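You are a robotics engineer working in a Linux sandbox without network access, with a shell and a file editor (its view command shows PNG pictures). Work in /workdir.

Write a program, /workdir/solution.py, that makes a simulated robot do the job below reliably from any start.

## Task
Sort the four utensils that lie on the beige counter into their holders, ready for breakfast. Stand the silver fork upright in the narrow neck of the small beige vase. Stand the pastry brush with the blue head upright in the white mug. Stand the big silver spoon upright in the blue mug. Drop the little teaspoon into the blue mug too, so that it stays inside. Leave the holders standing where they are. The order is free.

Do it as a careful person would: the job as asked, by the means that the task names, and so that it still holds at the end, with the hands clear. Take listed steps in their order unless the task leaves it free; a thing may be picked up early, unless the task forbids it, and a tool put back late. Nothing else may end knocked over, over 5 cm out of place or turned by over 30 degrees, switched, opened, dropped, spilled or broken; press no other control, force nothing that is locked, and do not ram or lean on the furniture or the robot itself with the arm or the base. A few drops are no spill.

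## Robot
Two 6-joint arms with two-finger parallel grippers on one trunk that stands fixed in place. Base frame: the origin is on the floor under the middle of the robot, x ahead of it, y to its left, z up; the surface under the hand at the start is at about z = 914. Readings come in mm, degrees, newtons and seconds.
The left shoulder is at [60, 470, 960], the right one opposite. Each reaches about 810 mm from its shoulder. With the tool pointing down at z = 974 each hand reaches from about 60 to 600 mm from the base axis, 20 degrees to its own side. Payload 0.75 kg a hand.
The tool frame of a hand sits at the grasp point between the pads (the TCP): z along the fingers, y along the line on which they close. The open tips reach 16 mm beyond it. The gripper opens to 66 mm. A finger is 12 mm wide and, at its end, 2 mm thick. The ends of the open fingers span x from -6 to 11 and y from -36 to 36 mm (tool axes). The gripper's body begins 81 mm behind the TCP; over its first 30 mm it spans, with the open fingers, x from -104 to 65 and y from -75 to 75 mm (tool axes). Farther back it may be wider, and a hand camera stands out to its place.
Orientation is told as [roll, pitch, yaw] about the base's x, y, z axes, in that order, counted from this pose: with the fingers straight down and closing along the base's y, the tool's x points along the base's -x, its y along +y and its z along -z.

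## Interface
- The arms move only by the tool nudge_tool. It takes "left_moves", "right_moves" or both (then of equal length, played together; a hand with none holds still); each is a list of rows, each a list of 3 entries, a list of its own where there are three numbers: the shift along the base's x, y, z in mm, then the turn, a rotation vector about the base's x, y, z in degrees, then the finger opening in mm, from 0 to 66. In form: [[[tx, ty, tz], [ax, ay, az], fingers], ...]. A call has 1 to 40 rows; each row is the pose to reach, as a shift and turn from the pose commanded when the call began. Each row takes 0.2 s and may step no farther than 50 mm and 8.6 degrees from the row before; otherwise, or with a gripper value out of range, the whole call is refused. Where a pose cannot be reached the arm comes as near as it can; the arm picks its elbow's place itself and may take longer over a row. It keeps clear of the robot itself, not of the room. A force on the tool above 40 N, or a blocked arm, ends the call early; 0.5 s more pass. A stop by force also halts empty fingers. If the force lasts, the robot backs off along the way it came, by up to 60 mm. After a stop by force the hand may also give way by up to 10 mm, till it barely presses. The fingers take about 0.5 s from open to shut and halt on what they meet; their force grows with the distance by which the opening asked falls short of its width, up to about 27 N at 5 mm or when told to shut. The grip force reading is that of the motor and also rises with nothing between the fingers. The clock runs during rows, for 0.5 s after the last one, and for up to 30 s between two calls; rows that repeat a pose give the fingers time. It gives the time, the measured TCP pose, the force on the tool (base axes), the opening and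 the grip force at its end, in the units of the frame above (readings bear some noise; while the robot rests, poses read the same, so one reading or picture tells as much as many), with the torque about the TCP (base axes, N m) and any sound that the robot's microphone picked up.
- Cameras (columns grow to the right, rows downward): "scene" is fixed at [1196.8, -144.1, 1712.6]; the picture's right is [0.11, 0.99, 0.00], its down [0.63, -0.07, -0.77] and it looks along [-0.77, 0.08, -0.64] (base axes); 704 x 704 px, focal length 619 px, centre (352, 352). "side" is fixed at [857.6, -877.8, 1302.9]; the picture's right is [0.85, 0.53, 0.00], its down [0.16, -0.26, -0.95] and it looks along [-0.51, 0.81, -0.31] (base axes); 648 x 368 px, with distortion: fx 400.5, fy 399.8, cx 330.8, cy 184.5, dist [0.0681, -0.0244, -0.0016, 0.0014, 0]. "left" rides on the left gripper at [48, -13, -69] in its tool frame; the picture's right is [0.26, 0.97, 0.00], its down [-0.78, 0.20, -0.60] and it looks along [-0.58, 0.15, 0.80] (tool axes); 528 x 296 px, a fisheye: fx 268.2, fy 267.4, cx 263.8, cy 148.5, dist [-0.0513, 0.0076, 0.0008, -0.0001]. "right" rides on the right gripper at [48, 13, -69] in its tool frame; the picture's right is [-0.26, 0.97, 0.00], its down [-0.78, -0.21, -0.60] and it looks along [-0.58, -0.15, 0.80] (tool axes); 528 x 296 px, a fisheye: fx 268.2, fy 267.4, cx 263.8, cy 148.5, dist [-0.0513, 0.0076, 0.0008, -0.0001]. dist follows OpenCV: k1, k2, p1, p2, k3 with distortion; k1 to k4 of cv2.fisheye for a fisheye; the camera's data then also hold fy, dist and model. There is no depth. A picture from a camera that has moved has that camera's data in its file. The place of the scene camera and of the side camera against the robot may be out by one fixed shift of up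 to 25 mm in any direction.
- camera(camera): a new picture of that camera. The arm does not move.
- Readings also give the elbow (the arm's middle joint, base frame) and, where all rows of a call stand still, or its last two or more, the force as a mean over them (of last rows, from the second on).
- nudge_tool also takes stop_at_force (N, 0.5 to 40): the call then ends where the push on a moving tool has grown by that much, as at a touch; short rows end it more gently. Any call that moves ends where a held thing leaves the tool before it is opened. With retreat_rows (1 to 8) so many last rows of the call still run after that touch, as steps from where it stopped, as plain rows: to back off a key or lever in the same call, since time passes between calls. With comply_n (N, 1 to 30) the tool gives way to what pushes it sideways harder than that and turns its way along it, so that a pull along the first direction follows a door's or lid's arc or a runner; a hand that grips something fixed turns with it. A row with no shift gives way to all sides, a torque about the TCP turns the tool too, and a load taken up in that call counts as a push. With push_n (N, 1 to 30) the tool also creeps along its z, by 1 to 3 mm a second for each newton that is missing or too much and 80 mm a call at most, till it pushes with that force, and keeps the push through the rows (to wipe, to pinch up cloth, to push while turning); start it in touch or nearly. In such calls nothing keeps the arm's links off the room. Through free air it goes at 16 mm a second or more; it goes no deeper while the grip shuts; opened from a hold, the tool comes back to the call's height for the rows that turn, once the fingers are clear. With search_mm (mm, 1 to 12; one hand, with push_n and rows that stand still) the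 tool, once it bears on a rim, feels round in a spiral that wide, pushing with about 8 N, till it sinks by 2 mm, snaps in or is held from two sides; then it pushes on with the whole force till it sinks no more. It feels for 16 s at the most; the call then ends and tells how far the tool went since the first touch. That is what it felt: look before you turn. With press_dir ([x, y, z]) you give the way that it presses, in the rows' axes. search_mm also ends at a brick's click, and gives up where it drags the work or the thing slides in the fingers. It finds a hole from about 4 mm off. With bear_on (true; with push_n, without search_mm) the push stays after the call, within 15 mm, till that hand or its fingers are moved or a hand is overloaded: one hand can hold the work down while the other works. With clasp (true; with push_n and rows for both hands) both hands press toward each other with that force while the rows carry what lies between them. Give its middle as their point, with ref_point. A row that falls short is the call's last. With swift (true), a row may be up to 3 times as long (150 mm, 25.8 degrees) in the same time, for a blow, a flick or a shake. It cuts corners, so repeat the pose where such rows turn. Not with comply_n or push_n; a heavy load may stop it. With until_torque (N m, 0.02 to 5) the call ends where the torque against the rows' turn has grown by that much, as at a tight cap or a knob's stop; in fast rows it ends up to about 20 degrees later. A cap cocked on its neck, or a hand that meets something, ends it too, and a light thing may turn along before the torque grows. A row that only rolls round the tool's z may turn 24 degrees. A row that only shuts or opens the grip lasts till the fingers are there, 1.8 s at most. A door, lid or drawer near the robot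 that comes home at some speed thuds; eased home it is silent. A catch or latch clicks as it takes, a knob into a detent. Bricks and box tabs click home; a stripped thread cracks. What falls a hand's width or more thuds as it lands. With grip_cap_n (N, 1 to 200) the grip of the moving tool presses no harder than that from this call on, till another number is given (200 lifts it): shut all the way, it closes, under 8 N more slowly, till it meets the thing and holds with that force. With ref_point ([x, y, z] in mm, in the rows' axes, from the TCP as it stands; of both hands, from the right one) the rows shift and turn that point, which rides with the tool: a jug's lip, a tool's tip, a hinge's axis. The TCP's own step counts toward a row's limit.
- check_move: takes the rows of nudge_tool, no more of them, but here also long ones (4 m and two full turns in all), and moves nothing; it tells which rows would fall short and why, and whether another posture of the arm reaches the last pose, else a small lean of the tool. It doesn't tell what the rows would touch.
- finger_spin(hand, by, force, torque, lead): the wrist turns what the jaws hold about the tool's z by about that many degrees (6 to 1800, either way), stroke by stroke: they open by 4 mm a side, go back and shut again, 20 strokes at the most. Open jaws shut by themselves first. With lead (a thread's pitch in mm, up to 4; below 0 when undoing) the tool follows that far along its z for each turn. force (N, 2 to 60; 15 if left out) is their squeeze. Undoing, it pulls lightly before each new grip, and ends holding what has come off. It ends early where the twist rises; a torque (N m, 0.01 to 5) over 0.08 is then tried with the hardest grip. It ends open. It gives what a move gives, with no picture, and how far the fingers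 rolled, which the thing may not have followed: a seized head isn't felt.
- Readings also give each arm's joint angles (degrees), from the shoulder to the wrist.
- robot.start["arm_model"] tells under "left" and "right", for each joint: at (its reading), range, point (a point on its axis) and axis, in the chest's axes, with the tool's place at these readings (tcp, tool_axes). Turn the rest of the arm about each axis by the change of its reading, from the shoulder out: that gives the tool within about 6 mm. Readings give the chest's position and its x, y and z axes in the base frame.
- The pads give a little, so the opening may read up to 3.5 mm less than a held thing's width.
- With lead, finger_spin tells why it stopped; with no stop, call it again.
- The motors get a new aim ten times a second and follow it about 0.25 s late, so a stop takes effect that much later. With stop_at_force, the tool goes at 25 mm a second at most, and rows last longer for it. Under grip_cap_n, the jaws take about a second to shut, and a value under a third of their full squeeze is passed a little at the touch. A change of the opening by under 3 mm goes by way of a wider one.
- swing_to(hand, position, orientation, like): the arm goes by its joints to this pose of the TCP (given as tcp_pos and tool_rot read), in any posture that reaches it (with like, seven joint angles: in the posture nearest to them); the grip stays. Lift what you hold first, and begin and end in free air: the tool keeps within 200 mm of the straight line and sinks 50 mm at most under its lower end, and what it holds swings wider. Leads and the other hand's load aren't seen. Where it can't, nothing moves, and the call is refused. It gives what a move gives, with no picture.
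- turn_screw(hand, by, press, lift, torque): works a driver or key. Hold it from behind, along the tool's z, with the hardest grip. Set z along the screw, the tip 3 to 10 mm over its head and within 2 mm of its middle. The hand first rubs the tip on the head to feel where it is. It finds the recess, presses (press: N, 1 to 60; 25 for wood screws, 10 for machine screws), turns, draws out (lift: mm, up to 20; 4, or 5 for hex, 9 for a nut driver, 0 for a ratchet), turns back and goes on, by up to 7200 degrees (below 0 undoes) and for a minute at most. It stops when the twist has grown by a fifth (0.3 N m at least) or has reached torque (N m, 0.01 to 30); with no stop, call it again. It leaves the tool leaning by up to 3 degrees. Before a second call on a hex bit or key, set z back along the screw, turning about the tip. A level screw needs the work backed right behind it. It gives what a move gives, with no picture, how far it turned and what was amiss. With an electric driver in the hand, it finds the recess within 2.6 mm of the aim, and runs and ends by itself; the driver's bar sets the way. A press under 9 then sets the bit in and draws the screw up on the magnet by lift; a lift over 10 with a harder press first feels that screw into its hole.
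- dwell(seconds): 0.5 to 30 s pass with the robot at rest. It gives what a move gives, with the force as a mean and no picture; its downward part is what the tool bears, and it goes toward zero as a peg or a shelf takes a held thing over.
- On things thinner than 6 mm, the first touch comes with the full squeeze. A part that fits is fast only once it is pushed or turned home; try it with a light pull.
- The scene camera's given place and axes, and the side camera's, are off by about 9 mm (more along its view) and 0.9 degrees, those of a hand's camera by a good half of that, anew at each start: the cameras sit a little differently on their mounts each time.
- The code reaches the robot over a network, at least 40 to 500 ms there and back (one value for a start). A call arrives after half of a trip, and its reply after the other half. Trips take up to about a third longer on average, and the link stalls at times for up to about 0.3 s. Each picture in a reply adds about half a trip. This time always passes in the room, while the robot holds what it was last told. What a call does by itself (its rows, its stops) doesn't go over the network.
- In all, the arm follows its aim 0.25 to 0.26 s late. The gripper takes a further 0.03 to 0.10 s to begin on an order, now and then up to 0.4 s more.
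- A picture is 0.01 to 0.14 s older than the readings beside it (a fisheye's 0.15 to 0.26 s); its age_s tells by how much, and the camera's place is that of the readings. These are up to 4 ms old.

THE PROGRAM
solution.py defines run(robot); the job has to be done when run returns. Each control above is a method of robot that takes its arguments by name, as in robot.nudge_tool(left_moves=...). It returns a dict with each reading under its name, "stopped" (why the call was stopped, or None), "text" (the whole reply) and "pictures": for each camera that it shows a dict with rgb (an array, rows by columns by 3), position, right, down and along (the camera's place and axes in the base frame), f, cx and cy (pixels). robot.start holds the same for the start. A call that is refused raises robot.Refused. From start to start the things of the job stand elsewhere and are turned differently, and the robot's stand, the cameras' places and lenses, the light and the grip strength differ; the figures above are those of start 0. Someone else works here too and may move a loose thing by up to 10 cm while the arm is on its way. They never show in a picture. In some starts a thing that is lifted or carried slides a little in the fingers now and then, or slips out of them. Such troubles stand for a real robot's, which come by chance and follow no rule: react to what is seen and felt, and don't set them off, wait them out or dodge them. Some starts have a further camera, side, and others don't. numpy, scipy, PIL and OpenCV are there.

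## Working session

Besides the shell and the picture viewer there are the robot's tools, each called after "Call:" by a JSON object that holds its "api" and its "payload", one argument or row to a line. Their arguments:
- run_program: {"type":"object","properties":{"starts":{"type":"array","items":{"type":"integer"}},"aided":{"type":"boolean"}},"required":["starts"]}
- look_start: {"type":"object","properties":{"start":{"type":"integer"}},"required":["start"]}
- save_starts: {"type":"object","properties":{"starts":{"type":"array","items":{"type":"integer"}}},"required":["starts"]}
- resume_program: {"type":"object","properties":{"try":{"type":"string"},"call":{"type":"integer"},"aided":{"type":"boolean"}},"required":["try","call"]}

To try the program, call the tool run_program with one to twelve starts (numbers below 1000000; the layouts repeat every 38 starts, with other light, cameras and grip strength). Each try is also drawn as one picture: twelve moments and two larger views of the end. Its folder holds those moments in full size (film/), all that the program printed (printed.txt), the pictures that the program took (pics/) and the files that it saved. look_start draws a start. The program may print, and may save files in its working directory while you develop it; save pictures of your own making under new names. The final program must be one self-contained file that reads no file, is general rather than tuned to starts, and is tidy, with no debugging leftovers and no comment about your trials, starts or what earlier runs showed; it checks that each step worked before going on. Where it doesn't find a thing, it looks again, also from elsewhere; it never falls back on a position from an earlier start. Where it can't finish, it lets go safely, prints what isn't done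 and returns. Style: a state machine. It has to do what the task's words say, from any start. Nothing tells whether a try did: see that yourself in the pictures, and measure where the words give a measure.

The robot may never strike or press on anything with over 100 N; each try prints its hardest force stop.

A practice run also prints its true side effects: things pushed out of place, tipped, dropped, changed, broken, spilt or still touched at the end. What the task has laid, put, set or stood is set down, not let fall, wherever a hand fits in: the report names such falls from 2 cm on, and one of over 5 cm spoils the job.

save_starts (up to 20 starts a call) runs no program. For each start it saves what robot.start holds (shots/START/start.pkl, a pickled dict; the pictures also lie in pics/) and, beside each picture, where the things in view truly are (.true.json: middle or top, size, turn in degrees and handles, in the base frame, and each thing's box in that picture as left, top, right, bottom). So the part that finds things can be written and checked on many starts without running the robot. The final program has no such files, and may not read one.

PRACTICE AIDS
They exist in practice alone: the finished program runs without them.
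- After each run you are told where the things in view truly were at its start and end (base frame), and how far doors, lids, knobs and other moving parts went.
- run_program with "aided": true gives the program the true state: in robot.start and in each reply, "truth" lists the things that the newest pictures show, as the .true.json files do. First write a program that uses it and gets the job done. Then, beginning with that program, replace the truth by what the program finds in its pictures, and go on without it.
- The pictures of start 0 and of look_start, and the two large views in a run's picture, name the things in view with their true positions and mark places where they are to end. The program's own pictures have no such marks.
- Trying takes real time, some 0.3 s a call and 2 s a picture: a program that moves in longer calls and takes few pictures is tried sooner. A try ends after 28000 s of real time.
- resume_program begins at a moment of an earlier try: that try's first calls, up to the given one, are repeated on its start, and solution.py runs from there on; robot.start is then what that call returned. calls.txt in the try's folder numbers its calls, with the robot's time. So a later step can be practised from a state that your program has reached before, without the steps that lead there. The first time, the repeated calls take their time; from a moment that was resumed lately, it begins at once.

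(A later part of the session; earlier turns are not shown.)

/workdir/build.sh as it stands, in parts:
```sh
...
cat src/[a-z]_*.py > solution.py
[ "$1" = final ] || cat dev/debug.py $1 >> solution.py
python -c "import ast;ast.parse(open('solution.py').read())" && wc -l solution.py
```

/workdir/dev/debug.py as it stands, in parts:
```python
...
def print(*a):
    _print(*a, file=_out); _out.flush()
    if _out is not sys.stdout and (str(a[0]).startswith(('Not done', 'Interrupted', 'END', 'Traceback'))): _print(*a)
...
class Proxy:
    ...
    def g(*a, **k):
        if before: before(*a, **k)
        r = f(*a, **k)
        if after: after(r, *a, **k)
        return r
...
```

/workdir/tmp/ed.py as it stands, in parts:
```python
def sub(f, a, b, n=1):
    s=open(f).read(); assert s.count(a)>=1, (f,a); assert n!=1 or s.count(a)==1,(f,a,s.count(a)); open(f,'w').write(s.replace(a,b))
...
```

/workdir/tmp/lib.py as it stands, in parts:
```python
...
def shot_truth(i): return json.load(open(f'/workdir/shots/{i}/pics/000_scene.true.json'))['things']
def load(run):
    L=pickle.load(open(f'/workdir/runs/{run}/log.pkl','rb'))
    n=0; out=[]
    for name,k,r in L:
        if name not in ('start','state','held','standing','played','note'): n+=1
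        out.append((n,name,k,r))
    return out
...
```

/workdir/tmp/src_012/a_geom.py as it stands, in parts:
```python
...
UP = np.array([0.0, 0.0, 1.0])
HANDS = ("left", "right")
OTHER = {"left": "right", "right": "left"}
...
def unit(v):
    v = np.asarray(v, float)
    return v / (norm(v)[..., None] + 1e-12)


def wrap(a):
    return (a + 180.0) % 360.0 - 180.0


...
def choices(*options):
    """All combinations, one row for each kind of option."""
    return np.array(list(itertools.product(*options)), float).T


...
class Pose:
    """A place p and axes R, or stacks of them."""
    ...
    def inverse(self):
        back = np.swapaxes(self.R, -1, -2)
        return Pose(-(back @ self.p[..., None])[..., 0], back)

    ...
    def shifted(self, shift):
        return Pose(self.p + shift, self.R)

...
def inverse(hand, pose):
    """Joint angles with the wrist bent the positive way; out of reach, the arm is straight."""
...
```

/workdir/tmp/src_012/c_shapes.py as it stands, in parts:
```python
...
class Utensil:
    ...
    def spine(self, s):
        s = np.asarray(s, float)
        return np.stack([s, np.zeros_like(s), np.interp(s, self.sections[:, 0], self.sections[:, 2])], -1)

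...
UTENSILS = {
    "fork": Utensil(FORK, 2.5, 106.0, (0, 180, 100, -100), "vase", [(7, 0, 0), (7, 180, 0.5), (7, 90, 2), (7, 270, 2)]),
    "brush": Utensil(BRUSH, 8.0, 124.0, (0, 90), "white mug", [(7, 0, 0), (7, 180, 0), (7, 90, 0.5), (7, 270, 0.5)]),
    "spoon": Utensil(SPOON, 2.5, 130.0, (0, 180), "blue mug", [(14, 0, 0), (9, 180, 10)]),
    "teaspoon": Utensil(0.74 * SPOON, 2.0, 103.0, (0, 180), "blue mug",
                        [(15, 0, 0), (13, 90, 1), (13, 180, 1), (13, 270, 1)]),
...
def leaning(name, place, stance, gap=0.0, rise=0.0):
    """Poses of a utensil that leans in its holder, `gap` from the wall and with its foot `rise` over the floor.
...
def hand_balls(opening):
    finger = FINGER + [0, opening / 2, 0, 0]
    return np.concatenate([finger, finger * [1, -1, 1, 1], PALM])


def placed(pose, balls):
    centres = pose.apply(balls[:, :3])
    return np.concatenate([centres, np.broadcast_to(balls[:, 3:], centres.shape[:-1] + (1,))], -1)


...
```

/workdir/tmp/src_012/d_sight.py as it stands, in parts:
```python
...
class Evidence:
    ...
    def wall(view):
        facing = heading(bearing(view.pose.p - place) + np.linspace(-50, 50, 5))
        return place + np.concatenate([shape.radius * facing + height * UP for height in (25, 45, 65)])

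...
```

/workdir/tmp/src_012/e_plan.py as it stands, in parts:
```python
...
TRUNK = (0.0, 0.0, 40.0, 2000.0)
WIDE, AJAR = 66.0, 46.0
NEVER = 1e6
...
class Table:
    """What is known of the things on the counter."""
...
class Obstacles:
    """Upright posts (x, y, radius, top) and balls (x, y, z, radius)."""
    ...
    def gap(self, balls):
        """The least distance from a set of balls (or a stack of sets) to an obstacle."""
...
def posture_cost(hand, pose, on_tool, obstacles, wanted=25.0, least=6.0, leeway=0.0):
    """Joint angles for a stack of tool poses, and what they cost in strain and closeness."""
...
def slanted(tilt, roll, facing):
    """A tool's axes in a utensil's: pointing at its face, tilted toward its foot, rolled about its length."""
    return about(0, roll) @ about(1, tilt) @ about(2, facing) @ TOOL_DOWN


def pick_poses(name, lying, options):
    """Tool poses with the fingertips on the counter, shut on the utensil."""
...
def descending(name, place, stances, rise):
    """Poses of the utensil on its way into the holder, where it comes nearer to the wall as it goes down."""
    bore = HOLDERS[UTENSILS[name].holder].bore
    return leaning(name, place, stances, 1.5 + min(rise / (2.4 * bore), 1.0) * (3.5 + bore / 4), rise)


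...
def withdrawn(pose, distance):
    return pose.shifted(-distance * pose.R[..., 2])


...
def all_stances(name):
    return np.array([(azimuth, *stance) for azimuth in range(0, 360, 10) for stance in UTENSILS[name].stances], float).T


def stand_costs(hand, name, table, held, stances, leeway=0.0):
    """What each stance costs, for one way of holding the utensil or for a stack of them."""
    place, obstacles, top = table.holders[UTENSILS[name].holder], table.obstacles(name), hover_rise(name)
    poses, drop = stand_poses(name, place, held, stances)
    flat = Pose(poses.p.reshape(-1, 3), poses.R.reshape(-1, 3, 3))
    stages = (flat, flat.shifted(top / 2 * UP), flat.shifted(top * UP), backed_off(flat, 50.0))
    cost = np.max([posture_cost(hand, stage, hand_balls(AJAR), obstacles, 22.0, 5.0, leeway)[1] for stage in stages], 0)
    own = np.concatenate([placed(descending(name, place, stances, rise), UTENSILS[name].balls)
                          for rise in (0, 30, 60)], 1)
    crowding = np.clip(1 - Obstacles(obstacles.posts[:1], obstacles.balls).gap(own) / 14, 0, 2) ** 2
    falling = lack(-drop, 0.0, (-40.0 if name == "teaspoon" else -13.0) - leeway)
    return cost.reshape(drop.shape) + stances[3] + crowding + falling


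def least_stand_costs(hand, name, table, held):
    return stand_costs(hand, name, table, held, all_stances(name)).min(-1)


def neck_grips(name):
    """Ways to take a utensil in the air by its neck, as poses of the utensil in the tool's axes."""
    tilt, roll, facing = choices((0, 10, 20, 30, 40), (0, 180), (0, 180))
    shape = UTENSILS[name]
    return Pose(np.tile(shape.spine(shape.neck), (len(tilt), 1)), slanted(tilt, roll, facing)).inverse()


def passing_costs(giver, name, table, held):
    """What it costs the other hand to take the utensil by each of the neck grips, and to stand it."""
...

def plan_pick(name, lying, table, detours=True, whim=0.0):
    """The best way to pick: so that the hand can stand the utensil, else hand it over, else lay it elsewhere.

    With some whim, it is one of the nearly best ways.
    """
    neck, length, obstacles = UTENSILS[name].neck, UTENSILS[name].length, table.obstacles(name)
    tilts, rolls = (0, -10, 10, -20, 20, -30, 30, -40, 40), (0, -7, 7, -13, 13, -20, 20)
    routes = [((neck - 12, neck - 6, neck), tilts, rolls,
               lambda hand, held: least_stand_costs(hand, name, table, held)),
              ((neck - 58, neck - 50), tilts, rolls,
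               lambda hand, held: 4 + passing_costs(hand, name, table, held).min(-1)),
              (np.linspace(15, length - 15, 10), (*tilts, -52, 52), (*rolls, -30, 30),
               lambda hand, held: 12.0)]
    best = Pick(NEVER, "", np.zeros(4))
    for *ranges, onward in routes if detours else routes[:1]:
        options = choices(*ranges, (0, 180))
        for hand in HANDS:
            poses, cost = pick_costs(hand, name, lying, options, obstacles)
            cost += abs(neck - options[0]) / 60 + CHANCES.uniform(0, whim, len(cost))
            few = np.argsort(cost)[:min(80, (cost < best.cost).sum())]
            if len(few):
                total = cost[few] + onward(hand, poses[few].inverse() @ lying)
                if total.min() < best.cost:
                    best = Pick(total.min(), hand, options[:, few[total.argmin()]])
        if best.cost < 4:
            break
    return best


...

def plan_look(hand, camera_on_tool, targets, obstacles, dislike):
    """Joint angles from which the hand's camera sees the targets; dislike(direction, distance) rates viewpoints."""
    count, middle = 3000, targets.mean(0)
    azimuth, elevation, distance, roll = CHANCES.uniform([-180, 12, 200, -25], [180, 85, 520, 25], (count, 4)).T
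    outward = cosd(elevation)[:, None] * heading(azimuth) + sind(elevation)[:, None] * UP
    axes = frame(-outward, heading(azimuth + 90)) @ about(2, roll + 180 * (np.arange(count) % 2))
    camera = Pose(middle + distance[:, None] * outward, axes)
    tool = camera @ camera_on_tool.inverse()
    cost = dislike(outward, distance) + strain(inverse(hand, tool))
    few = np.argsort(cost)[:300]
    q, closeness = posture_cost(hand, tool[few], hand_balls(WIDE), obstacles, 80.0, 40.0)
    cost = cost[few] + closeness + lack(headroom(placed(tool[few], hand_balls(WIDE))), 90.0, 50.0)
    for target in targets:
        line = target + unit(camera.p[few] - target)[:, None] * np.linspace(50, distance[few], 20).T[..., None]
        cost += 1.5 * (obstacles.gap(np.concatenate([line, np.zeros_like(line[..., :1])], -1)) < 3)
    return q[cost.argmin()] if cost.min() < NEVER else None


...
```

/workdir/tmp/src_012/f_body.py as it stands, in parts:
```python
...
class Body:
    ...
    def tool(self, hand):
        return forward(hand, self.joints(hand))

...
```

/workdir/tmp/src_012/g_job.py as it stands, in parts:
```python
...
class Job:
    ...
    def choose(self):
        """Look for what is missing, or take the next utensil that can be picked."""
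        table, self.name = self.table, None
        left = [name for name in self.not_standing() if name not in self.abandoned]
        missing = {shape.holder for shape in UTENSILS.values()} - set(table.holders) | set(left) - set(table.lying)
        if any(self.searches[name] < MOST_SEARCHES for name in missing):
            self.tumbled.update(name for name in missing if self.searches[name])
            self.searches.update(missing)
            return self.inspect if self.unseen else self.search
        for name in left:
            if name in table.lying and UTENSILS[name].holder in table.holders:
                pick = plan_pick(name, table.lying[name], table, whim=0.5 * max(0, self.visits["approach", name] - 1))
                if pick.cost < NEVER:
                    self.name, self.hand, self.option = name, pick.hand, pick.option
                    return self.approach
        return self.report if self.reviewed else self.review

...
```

```bash
cd /workdir; cat tmp/fake.py; ls shots | paste -sd' '
```

```text
# dry run without physics: kinematic robot, true geometry in place of sight
import sys; sys.path.insert(0,'/workdir/tmp')
DRY=1
exec(open('/workdir/solution.py').read())
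from lib import true_table, shot_truth
import lib
class Fake:
    class Refused(Exception): pass
    def __init__(s,i):
        s.start=pickle.load(open(f'/workdir/shots/{i}/start.pkl','rb')); s.cmd={h:read_pose(s.start,h) for h in HANDS}; s.w={h:66 for h in HANDS}; s.t=0; s.T=true_table(shot_truth(i)); s.q={}
    def nudge_tool(s,**k):
        for h in HANDS:
            if h+'_moves' in k:
                R=k[h+'_moves']; assert 0<len(R)<=40; P=[s.cmd[h]]+[s.cmd[h].adjusted(np.r_[r[0],r[1]]) for r in R]
                for a,b in zip(P,P[1:]): assert norm(a.p-b.p)<=50 and norm(turn_vector(a.R@b.R.T))<=8.6,(norm(a.p-b.p),norm(turn_vector(a.R@b.R.T)))
                s.cmd[h]=P[-1]; s.w[h]=max(R[-1][2],5)
        s.t+=.5+.2*len(R); r={'time':s.t,'stopped':None}
        for h in HANDS:
            qc=inverse(h,s.cmd[h]); fr=abs(lag(h,qc,np.ones(6))-lag(h,qc,0.)); mid=qc+lag(h,qc,0.); s.q[h]=np.clip(s.q.get(h,mid),mid-fr,mid+fr); P=forward(h,s.q[h]); r[h+'_tcp_pos']=P.p; r[h+'_tool_rot']=Rotation.from_matrix(P.R@TOOL_DOWN).as_euler('xyz',degrees=True); r[h+'_grip_width']=s.w[h]; r[h+'_contact_force']=0; r[h+'_grip_force']=20
        return r
def dry(i):
    F=Fake(i); G=globals()
    Body.look=lambda s,*c:[View('scene',F.start['pictures']['scene']) for _ in c]; Body.learn=lambda s,v:None; Calibration.set_reference=lambda s,v:None
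    def fm(job,v): job.table.holders=F.T.holders; job.table.handles=F.T.handles; job.table.lying={n:Pose(p.p,p.R) for n,p in F.T.lying.items()}
    Job.find_missing=fm; Job.track_holders=lambda j,v:(set(j.table.holders),set())
    G['find_lying']=lambda names,*a:{n:Sighting(Pose(F.T.lying[n].p,F.T.lying[n].R),.7,2) for n in names}
    G['fit_lying']=lambda n,*a:Sighting(Pose(F.T.lying[n].p,F.T.lying[n].R),.7,2)
    G['fit_held']=lambda n,v,t,h,p,s:Sighting(h,.7,2)
    last={}
    rel=Job.release
    def release(j): last[j.name]=j.body.tool(j.hand)@j.held; return rel(j)
    Job.release=release
    G['fit_standing']=lambda n,*a:Sighting(last[n],.7,2,a[-1][:3])
    try: _run(Proxy(F))
    finally: Job.release=rel
for i in sys.argv[1:]: print('=====',i); dry(int(i))
0 1 10 11 12 13 14 15 16 17 18 19 2 20 21 22 23 24 25 26 27 28 29 3 30 31 32 33 34 35 36 37 4 5 6 7 8 9
```

```bash
cd /workdir; cat > tmp/t42.py <<'P'
import sys; sys.path.insert(0,'/workdir/tmp')
import glob
for _f in sorted(glob.glob('/workdir/src/[a-z]_*.py')): exec(compile(open(_f).read(),_f,'exec'))
from lib import true_table as tt, shot_truth
def table_of(i):
    t=tt(shot_truth(i)); T=Table(250.,t.holders,t.handles,{n:Pose(p.p,p.R) for n,p in t.lying.items()}); return T
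def plan(i):
    T=table_of(i); out=[]
    for name in UTENSILS:
        lying=T.lying[name]; pick=plan_pick(name,lying,T); hand=pick.hand; kind='d'
        held=pick_poses(name,lying,pick.option[:,None])[0].inverse()@lying; T.lying.pop(name)
        S=all_stances(name); cost=stand_costs(hand,name,T,held,S)
        if cost.min()>=NEVER:
            on=passing_costs(hand,name,T,held); kind='H'
            if on.min()>=NEVER: out.append(f'{name[:2]} SETDOWN'); continue
            held=neck_grips(name)[on.argmin()]; hand=OTHER[hand]; cost=stand_costs(hand,name,T,held,S)
        s=S[:,cost.argmin()]; place=T.holders[UTENSILS[name].holder]
        txt=f'{name[:2]} {kind}{hand[0]} {pick.cost:4.1f} {s[0]:3.0f}/{s[2]:<3.0f}'
        if name=='teaspoon' and 'spoon' in T.standing:
            ob=Obstacles(np.array([TRUNK]),placed(T.standing['spoon'],UTENSILS['spoon'].balls))
            own=ob.gap(placed(descending('teaspoon',place,s[:,None],0),UTENSILS['teaspoon'].balls))[0]
            d=wrap(s[0]-az); txt+=f' daz {d:4.0f} own {own:3.0f}'+(' ***' if abs(d)<105 else '')
        az=s[0]; T.standing[name]=leaning(name,place,s); out.append(txt)
    print(f'{i:2d}',' | '.join(out),flush=True)
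if __name__=='__main__':
    for i in range(int(sys.argv[1]),38,2): plan(i)
P
(python tmp/t42.py 0 > tmp/p0.txt 2>&1 & python tmp/t42.py 1 > tmp/p1.txt 2>&1; wait); sort -n tmp/p0.txt tmp/p1.txt | tee tmp/plan_before.txt
```

```text
 0 fo dr  0.4 240/0   | br dr  2.6 170/0   | sp Hr  5.1  70/0   | te dl  2.0 200/0   daz  130 own  -4
 1 fo Hl  5.6 300/0   | br dr  0.4   0/180 | sp dl  0.9  70/0   | te dl  1.8 210/0   daz  140 own  -3
 2 fo Hl  5.6 300/0   | br dr  0.1   0/180 | sp Hr  8.9 220/0   | te dl  1.7  70/0   daz -150 own  -2
 3 fo dr  0.4 250/0   | br dr  0.0  80/180 | sp Hr  8.5 220/0   | te dl  2.7  60/0   daz -160 own  -2
 4 fo Hl  6.1 120/180 | br dr  1.4 170/0   | sp dl  0.0  80/0   | te dl  2.1 210/0   daz  130 own  -4
 5 fo dr  0.4 250/0   | br dr  0.0 160/0   | sp dl  0.4  70/0   | te dl  2.0 200/0   daz  130 own  -4
 6 fo dr  0.4 260/0   | br dr  0.0 260/0   | sp dl  0.7  70/0   | te dl  2.2 190/0   daz  120 own  -5
 7 fo Hl  6.2 310/0   | br dl  0.7  70/0   | sp dl  0.0  90/0   | te dl  2.6 270/270 daz -180 own  -1
 8 fo dr  0.4 260/0   | br dr  0.5 170/0   | sp dl  0.0  90/0   | te dl  2.2 210/0   daz  120 own  -5
 9 fo Hl  5.7 310/0   | br dr  0.0 250/0   | sp dl  0.2  80/0   | te dl  2.0 210/0   daz  130 own  -4
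10 fo dr  0.4 230/0   | br dr  0.1   0/180 | sp dl  0.0 100/0   | te dl  3.1 240/270 daz  140 own  -3
11 fo Hl  5.9 350/0   | br dr  2.2 200/0   | sp dl  3.1 100/0   | te dl  2.6 260/270 daz  160 own  -2
12 fo dr  0.4 270/0   | br dr  0.0 260/0   | sp dl  0.0  70/0   | te dl  1.9 210/0   daz  140 own  -3
13 fo dr  0.5 240/0   | br dr  0.1   0/180 | sp Hr  5.3  30/0   | te dl  1.6 190/0   daz  160 own  -2
14 fo dr  0.4 260/0   | br dr  3.9  60/180 | sp dl  0.2  70/0   | te dl  2.4 200/0   daz  130 own  -4
15 fo dr  0.6 260/0   | br dr  0.0 260/0   | sp dl  1.6 180/0   | te dl  2.1  50/0   daz -130 own  -4
16 fo dr  0.6 260/0   | br dr  0.0 240/0   | sp dl  1.7 110/0   | te dl  3.3 250/270 daz  140 own  -3
17 fo dr  0.5 240/0   | br dr  0.1  30/180 | sp dl  0.0  80/0   | te dl  2.0 210/0   daz  130 own  -4
18 fo dr  0.4 240/0   | br dr  0.1   0/180 | sp dl  1.0 210/0   | te dl  2.2  70/0   daz -140 own  -3
19 fo dr  0.4 240/0   | br dr  0.1  30/180 | sp dl  0.0  80/0   | te dl  2.7 240/270 daz  160 own  -2
20 fo dr  0.5 250/0   | br dr  0.0  80/180 | sp dl  0.0  80/0   | te dl  2.6 260/270 daz -180 own  -1
21 fo dr  0.6 240/0   | br dr  1.9 170/0   | sp dl  0.0 100/0   | te dl  2.6 280/270 daz -180 own  -1
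22 fo dr  0.4 290/0   | br dr  1.2   0/180 | sp dl  0.4  90/0   | te dl  2.7 240/270 daz  150 own  -2
23 fo dr  3.3 210/0   | br dr  0.0 180/0   | sp dl  0.0  80/0   | te dl  2.8 180/0   daz  100 own  -7 ***
24 fo dr  0.4 250/0   | br dr  0.0 160/0   | sp Hr  5.8  20/0   | te Hr  7.7 200/180 daz -180 own   1
25 fo dr  0.7 240/0   | br dr  0.6 260/0   | sp dl  0.0  70/0   | te dl  2.7 240/270 daz  170 own  -2
26 fo dr  1.3 260/0   | br Hl  5.7 140/180 | sp SETDOWN | te dl  0.9 150/0  
27 fo dr  0.4 230/0   | br dr  0.0 190/0   | sp dl  0.0 110/0   | te Hr  8.8 250/180 daz  140 own  -1
28 fo dr  2.0 250/0   | br dr  0.9 180/0   | sp dl  0.9  80/0   | te dl  2.4 190/0   daz  110 own  -6
29 fo dr  0.5 260/0   | br dr  0.0 270/0   | sp dl  1.2  60/0   | te dl  2.2 190/0   daz  130 own  -4
30 fo dr  0.4 240/0   | br dr  0.0 270/0   | sp dl  2.7  90/0   | te dl  3.2 240/270 daz  150 own  -2
31 fo dr  0.4 260/0   | br dr  0.0   0/180 | sp dl  0.3  90/0   | te dl  2.6 250/270 daz  160 own  -2
32 fo Hl  6.1 130/180 | br dr  0.3 250/0   | sp dl  0.0  80/0   | te dl  7.5 190/0   daz  110 own  -6
33 fo dr  1.5 230/0   | br dr  0.0 200/0   | sp dl  0.0  70/0   | te dl  2.0 200/0   daz  130 own  -4
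34 fo Hl  6.2 130/180 | br Hl 10.0 170/180 | sp dl  0.0  80/0   | te Hr  8.0 220/180 daz  140 own  -1
35 fo dr  0.4 250/0   | br dr  6.2 140/0   | sp dl  0.6  80/0   | te dl  2.4 190/0   daz  110 own  -6
36 fo dr  0.4 240/0   | br Hl  5.3 150/180 | sp dl  0.1  90/0   | te dl  2.4 200/0   daz  110 own  -6
37 fo dr  0.4 240/0   | br dr  0.0 250/0   | sp Hr  5.0   0/0   | te dl  1.7 150/0   daz  150 own  -2
```

```bash
cd /workdir; python - <<'P'
import json
d=json.load(open('shots/32/pics/000_scene.true.json'))
print([k for k in d])
for t in d['things']: print({k:v for k,v in t.items() if k not in('box',)})
P
```

```text
['time_s', 'things']
{'name': 'spoon', 'centre': [508.0, 357.0, 923.0], 'size': [189.0, 39.0, 18.0], 'yaw': -154.0, 'tilt': 0, 'foot_top_z': [914.0, 932.0], 'handles': [[532.0, 369.0, 922.0]]}
{'name': 'mug', 'centre': [481.0, 116.0, 961.0], 'size': [116.0, 78.0, 95.0], 'yaw': -46.0, 'tilt': 0, 'foot_top_z': [914.0, 1009.0], 'handles': [[518.0, 78.0, 969.0]]}
{'name': 'fork', 'centre': [584.0, -309.0, 925.0], 'size': [195.0, 25.0, 22.0], 'yaw': -39.0, 'tilt': 0, 'foot_top_z': [914.0, 936.0], 'handles': [[563.0, -292.0, 921.0]]}
{'name': 'small vase', 'centre': [704.0, 149.0, 959.0], 'size': [65.0, 62.0, 91.0], 'yaw': -25.0, 'tilt': 0, 'foot_top_z': [914.0, 1005.0]}
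{'name': 'pastry brush', 'centre': [546.0, -124.0, 920.0], 'size': [206.0, 36.0, 11.0], 'yaw': 180.0, 'tilt': 0, 'foot_top_z': [914.0, 925.0], 'handles': [[585.0, -124.0, 919.0]]}
{'name': 'mug', 'centre': [520.0, -18.0, 961.0], 'size': [116.0, 78.0, 95.0], 'yaw': 165.0, 'tilt': 0, 'foot_top_z': [914.0, 1009.0], 'handles': [[468.0, -4.0, 969.0]]}
{'name': 'teaspoon', 'centre': [671.0, 330.0, 921.0], 'size': [140.0, 29.0, 14.0], 'yaw': 91.0, 'tilt': 0, 'foot_top_z': [914.0, 928.0], 'handles': [[672.0, 311.0, 921.0]]}
{'name': 'towel drawer', 'centre': [486.0, -493.0, 751.0], 'handles': [[256.0, -493.0, 767.0]], 'moves': 'slides', 'axis': [-1.0, 0.0, 0.0], 'now': 0.0, 'shut_open': [0.0, 380.0]}
```

```bash
cd /workdir; rm -rf tmp/src_013; cp -r src tmp/src_013; PYTHONPATH=tmp python - <<'P'
from ed import *
E,G='src/e_plan.py','src/g_job.py'
sub(E,'''    crowding = np.clip(1 - Obstacles(obstacles.posts[:1], obstacles.balls).gap(own) / 14, 0, 2) ** 2
''','''    gap = Obstacles(np.array([TRUNK]), obstacles.balls).gap(own)
    crowding = np.interp(gap, [-13.0, -7.0, 0.0, 7.0, 14.0], [9.0, 2.2, 1.0, 0.25, 0.0])
''')
sub(E,'''def neck_grips(name):
    """Ways to take a utensil in the air by its neck, as poses of the utensil in the tool's axes."""
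    tilt, roll, facing = choices((0, 10, 20, 30, 40), (0, 180), (0, 180))
    shape = UTENSILS[name]
    return Pose(np.tile(shape.spine(shape.neck), (len(tilt), 1)), slanted(tilt, roll, facing)).inverse()
''','''def neck_grips(name, beyond=(0,), tilts=(0, 10, 20, 30, 40), rolls=(0, 180)):
    """Ways to take a utensil in the air at or beyond its neck, as poses of the utensil in the tool's axes."""
    shape, (farther, tilt, roll, facing) = UTENSILS[name], choices(beyond, tilts, rolls, (0, 180))
    return Pose(shape.spine(shape.neck + farther), slanted(tilt, roll, facing)).inverse()
''')
sub(E,'''def plan_pick(name, lying, table, detours=True, whim=0.0):''','''def plan_pick(name, lying, table, detours=True, retries=0):''')
sub(E,'''    With some whim, it is one of the nearly best ways.''','''    On a retry, it is one of the nearly best ways.''')
sub(E,'''lambda hand, held: 12.0)]''','''lambda hand, held: 12.0 + 3 * retries)]''')
sub(E,'''CHANCES.uniform(0, whim, len(cost))''','''CHANCES.uniform(0, 0.5 * retries, len(cost))''')
sub(G,'''whim=0.5 * max(0, self.visits["approach", name] - 1))''','''retries=max(0, self.visits["approach", name] - 1))''')
sub('dev/debug.py','whim=0','retries=0')
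sub(E,'''def plan_look(''','''def drawn_out(tool, standing):
    """Where the tool has drawn a slanting utensil out of its holder, clear of rim and wall."""
    return tool.shifted(120 * unit(standing.R[:, 0] + UP))


def plan_retake(name, table):
    """Which hand takes a slanting utensil out of its holder, and how it is to hold it; None if neither can."""
    grips = neck_grips(name, (4, 11), (0, 10, 20, 30, 40, 48), (-12, 0, 12, 168, 180, 192))
    standing, obstacles = table.standing[name], table.obstacles(name)
    taking = standing @ grips.inverse()
    stages = (taking, withdrawn(taking, 35.0), withdrawn(taking, 70.0), drawn_out(taking, standing))
    cost = np.array([least_stand_costs(hand, name, table, grips) + 10 * abs(grips.R[:, 1, 2]) ** 2 + np.max(
        [posture_cost(hand, stage, hand_balls(AJAR), obstacles, 22.0, 7.0)[1] for stage in stages], 0) for hand in HANDS])
    hand, grip = np.unravel_index(cost.argmin(), cost.shape)
    return (HANDS[hand], grips[grip]) if cost.min() < NEVER else None


def plan_look(''')
P
cat > tmp/t43.py <<'P'
import sys; sys.path.insert(0,'/workdir/tmp')
exec(open('/workdir/tmp/t42.py').read().split("if __name__")[0].replace("    print(f'{i:2d}',' | '.join(out),flush=True)","    return T,out").replace("az=s[0];","az=s[0]; ST[name]=s;"))
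ST={}
import time
for i in range(int(sys.argv[1]),38,2):
    ST.clear(); T,out=plan(i); res=[]
    for name,daz,roll in (('brush',0,None),('brush',90,0),('spoon',0,0),('spoon',180,180)):
        if name not in T.standing: continue
        keep=T.standing[name]; s=ST[name]
        T.standing[name]=leaning(name,T.holders[UTENSILS[name].holder],np.array([s[0]+daz,34.,s[2] if roll is None else roll]))
        t0=time.time(); p=plan_retake(name,T)
        if p: 
            t=T.standing[name]@p[1].inverse(); g=p[1].inverse()
            res.append(f'{p[0][0]} s{g.p[0]:.0f} t{np.degrees(np.arcsin(-g.R[0,2])):.0f} el{np.degrees(np.arcsin(-t.R[2,2])):.0f}'.ljust(16))
        else: res.append('-'.ljust(16))
        T.standing[name]=keep
    print(f'{i:2d}',out[-1],'|',' '.join(res),f'{time.time()-t0:.1f}s',flush=True)
P
(python tmp/t43.py 0 > tmp/p0.txt 2>&1 & python tmp/t43.py 1 > tmp/p1.txt 2>&1; wait); sort -n tmp/p0.txt tmp/p1.txt
```

```text
 0 te dl  2.0 200/0   daz  130 own  -4 | r s135 t48 el14  r s135 t40 el6   l s141 t20 el-13 r s134 t30 el-4  1.5s
 1 te dl  1.8 210/0   daz  140 own  -3 | r s135 t10 el44  r s135 t10 el44  l s141 t48 el15  -                1.3s
 2 te dl  1.7  70/0   daz -150 own  -2 | r s135 t-0 el34  r s135 t-0 el34  l s141 t40 el7   -                1.5s
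 3 te dl  2.7  60/0   daz -160 own  -2 | r s135 t-0 el34  l s135 t40 el6   r s141 t40 el7   l s141 t30 el63  1.2s
 4 te dl  2.1 210/0   daz  130 own  -4 | r s135 t40 el6   r s135 t40 el6   l s141 t20 el-13 -                0.9s
 5 te dl  2.0 200/0   daz  130 own  -4 | l s135 t40 el6   r s135 t40 el6   l s141 t20 el-13 -                1.3s
 6 te dl  2.2 190/0   daz  120 own  -5 | r s135 t40 el6   r s135 t10 el43  l s141 t30 el-3  -                1.5s
 7 te dl  2.6 270/270 daz -180 own  -1 | r s135 t10 el44  l s135 t48 el14  l s141 t30 el-3  l s141 t30 el65  1.5s
 8 te dl  2.2 210/0   daz  120 own  -5 | l s135 t40 el6   r s135 t40 el6   l s141 t30 el-3  -                1.7s
 9 te dl  2.0 210/0   daz  130 own  -4 | r s135 t30 el-4  -                l s141 t20 el-13 -                1.2s
10 te dl  3.1 240/270 daz  140 own  -3 | r s135 t10 el44  r s135 t10 el44  l s141 t20 el-13 -                1.1s
11 te dl  2.7 260/270 daz  160 own  -2 | r s135 t40 el6   l s135 t10 el44  l s141 t30 el-3  l s141 t30 el63  1.7s
12 te dl  2.0 210/0   daz  140 own  -3 | r s135 t40 el6   r s135 t-0 el34  l s141 t30 el-3  -                1.7s
13 te dl  1.6 190/0   daz  160 own  -2 | r s135 t10 el44  r s135 t10 el44  l s134 t10 el42  -                1.6s
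14 te dl  2.4 200/0   daz  130 own  -4 | r s135 t10 el44  r s135 t40 el6   l s141 t20 el-13 -                1.7s
15 te dl  2.1  50/0   daz -130 own  -4 | r s135 t40 el6   r s135 t10 el44  l s134 t48 el15  -                2.0s
16 te dl  3.3 250/270 daz  140 own  -3 | r s135 t40 el6   r s135 t10 el43  l s141 t30 el-3  -                1.4s
17 te dl  2.0 210/0   daz  130 own  -4 | r s135 t-0 el33  -                l s141 t40 el7   r s141 t48 el14  1.9s
18 te dl  2.2  70/0   daz -140 own  -3 | r s135 t10 el44  r s135 t10 el44  l s141 t40 el7   -                1.5s
19 te dl  2.7 240/270 daz  160 own  -2 | r s135 t10 el44  r s135 t10 el44  l s141 t30 el-3  r s134 t40 el6   1.5s
20 te dl  2.6 260/270 daz -180 own  -1 | r s135 t10 el44  l s135 t30 el-3  l s141 t30 el-3  l s141 t30 el65  2.2s
21 te dl  2.6 280/270 daz -180 own  -1 | r s135 t40 el6   r s135 t40 el6   l s141 t30 el-3  l s134 t10 el44  1.6s
22 te dl  2.8 240/270 daz  150 own  -2 | r s135 t10 el44  r s135 t20 el53  l s141 t30 el-3  -                2.6s
23 te dl  3.0 180/0   daz  100 own  -7 *** | l s135 t48 el14  r s135 t40 el6   l s141 t30 el-3  l s141 t30 el63  2.0s
24 te Hr  7.8 200/180 daz -180 own   1 | r s135 t40 el6   r s135 t40 el6   -                l s141 t20 el-14 1.4s
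25 te dl  2.7 240/270 daz  170 own  -2 | r s135 t40 el6   l s135 t10 el43  l s141 t40 el7   l s141 t48 el83  2.1s
26 te dl  0.9 150/0   | r s135 t40 el6   r s135 t40 el6   1.9s
27 te Hr  8.8 250/180 daz  140 own  -1 | r s135 t40 el6   r s135 t40 el6   l s141 t20 el-13 -                0.7s
28 te dl  2.4 190/0   daz  110 own  -6 | r s135 t40 el6   r s135 t40 el6   l s141 t30 el-3  -                1.4s
29 te dl  2.3 190/0   daz  130 own  -4 | r s135 t40 el6   r s135 t10 el43  l s134 t40 el7   -                1.4s
30 te dl  3.3 240/270 daz  150 own  -2 | r s135 t40 el6   r s135 t10 el44  l s141 t30 el-3  -                1.5s
31 te dl  2.7 250/270 daz  160 own  -2 | r s135 t-0 el33  r s135 t-0 el33  l s141 t20 el-13 l s141 t-0 el34  1.6s
32 te dl  7.5 190/0   daz  110 own  -6 | r s135 t40 el6   -                l s141 t30 el-3  -                1.3s
33 te dl  2.0 200/0   daz  130 own  -4 | r s135 t40 el6   r s135 t40 el6   l s141 t30 el-3  -                1.7s
34 te Hr  8.0 220/180 daz  140 own  -1 | l s135 t40 el6   r s135 t30 el-4  l s141 t40 el7   -                1.7s
35 te dl  2.4 190/0   daz  110 own  -6 | l s135 t30 el-4  r s135 t40 el7   l s141 t30 el-3  -                1.2s
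36 te dl  2.4 200/0   daz  110 own  -6 | r s135 t40 el6   r s135 t48 el14  l s141 t30 el-3  -                1.1s
37 te dl  1.7 150/0   daz  150 own  -2 | r s135 t40 el6   r s135 t10 el44  r s141 t10 el43  r s141 t30 el-4  2.1s
```

```bash
cd /workdir && cmp solution.py tmp/final_013.py && echo same && wc -l solution.py && ls && diff -r tmp/src_013 src | head -150
```

```text
same
1889 solution.py
build.sh
dev
pics
runs
shots
solution.py
src
start0
tmp
diff -r tmp/src_013/e_plan.py src/e_plan.py
162c162,163
<     crowding = np.clip(1 - Obstacles(obstacles.posts[:1], obstacles.balls).gap(own) / 14, 0, 2) ** 2
---
>     gap = Obstacles(np.array([TRUNK]), obstacles.balls).gap(own)
>     crowding = np.interp(gap, [-13.0, -7.0, 0.0, 7.0, 14.0], [9.0, 2.2, 1.0, 0.25, 0.0])
171,175c172,175
< def neck_grips(name):
<     """Ways to take a utensil in the air by its neck, as poses of the utensil in the tool's axes."""
<     tilt, roll, facing = choices((0, 10, 20, 30, 40), (0, 180), (0, 180))
<     shape = UTENSILS[name]
<     return Pose(np.tile(shape.spine(shape.neck), (len(tilt), 1)), slanted(tilt, roll, facing)).inverse()
---
> def neck_grips(name, beyond=(0,), tilts=(0, 10, 20, 30, 40), rolls=(0, 180)):
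>     """Ways to take a utensil in the air at or beyond its neck, as poses of the utensil in the tool's axes."""
>     shape, (farther, tilt, roll, facing) = UTENSILS[name], choices(beyond, tilts, rolls, (0, 180))
>     return Pose(shape.spine(shape.neck + farther), slanted(tilt, roll, facing)).inverse()
194c194
< def plan_pick(name, lying, table, detours=True, whim=0.0):
---
> def plan_pick(name, lying, table, detours=True, retries=0):
197c197
<     With some whim, it is one of the nearly best ways.
---
>     On a retry, it is one of the nearly best ways.
206c206
<                lambda hand, held: 12.0)]
---
>                lambda hand, held: 12.0 + 3 * retries)]
212c212
<             cost += abs(neck - options[0]) / 60 + CHANCES.uniform(0, whim, len(cost))
---
>             cost += abs(neck - options[0]) / 60 + CHANCES.uniform(0, 0.5 * retries, len(cost))
267a268,284
> 
> 
> def drawn_out(tool, standing):
>     """Where the tool has drawn a slanting utensil out of its holder, clear of rim and wall."""
>     return tool.shifted(120 * unit(standing.R[:, 0] + UP))
> 
> 
> def plan_retake(name, table):
>     """Which hand takes a slanting utensil out of its holder, and how it is to hold it; None if neither can."""
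>     grips = neck_grips(name, (4, 11), (0, 10, 20, 30, 40, 48), (-12, 0, 12, 168, 180, 192))
>     standing, obstacles = table.standing[name], table.obstacles(name)
>     taking = standing @ grips.inverse()
>     stages = (taking, withdrawn(taking, 35.0), withdrawn(taking, 70.0), drawn_out(taking, standing))
>     cost = np.array([least_stand_costs(hand, name, table, grips) + 10 * abs(grips.R[:, 1, 2]) ** 2 + np.max(
>         [posture_cost(hand, stage, hand_balls(AJAR), obstacles, 22.0, 7.0)[1] for stage in stages], 0) for hand in HANDS])
>     hand, grip = np.unravel_index(cost.argmin(), cost.shape)
>     return (HANDS[hand], grips[grip]) if cost.min() < NEVER else None
diff -r tmp/src_013/g_job.py src/g_job.py
196c196
<                 pick = plan_pick(name, table.lying[name], table, whim=0.5 * max(0, self.visits["approach", name] - 1))
---
>                 pick = plan_pick(name, table.lying[name], table, retries=max(0, self.visits["approach", name] - 1))
```

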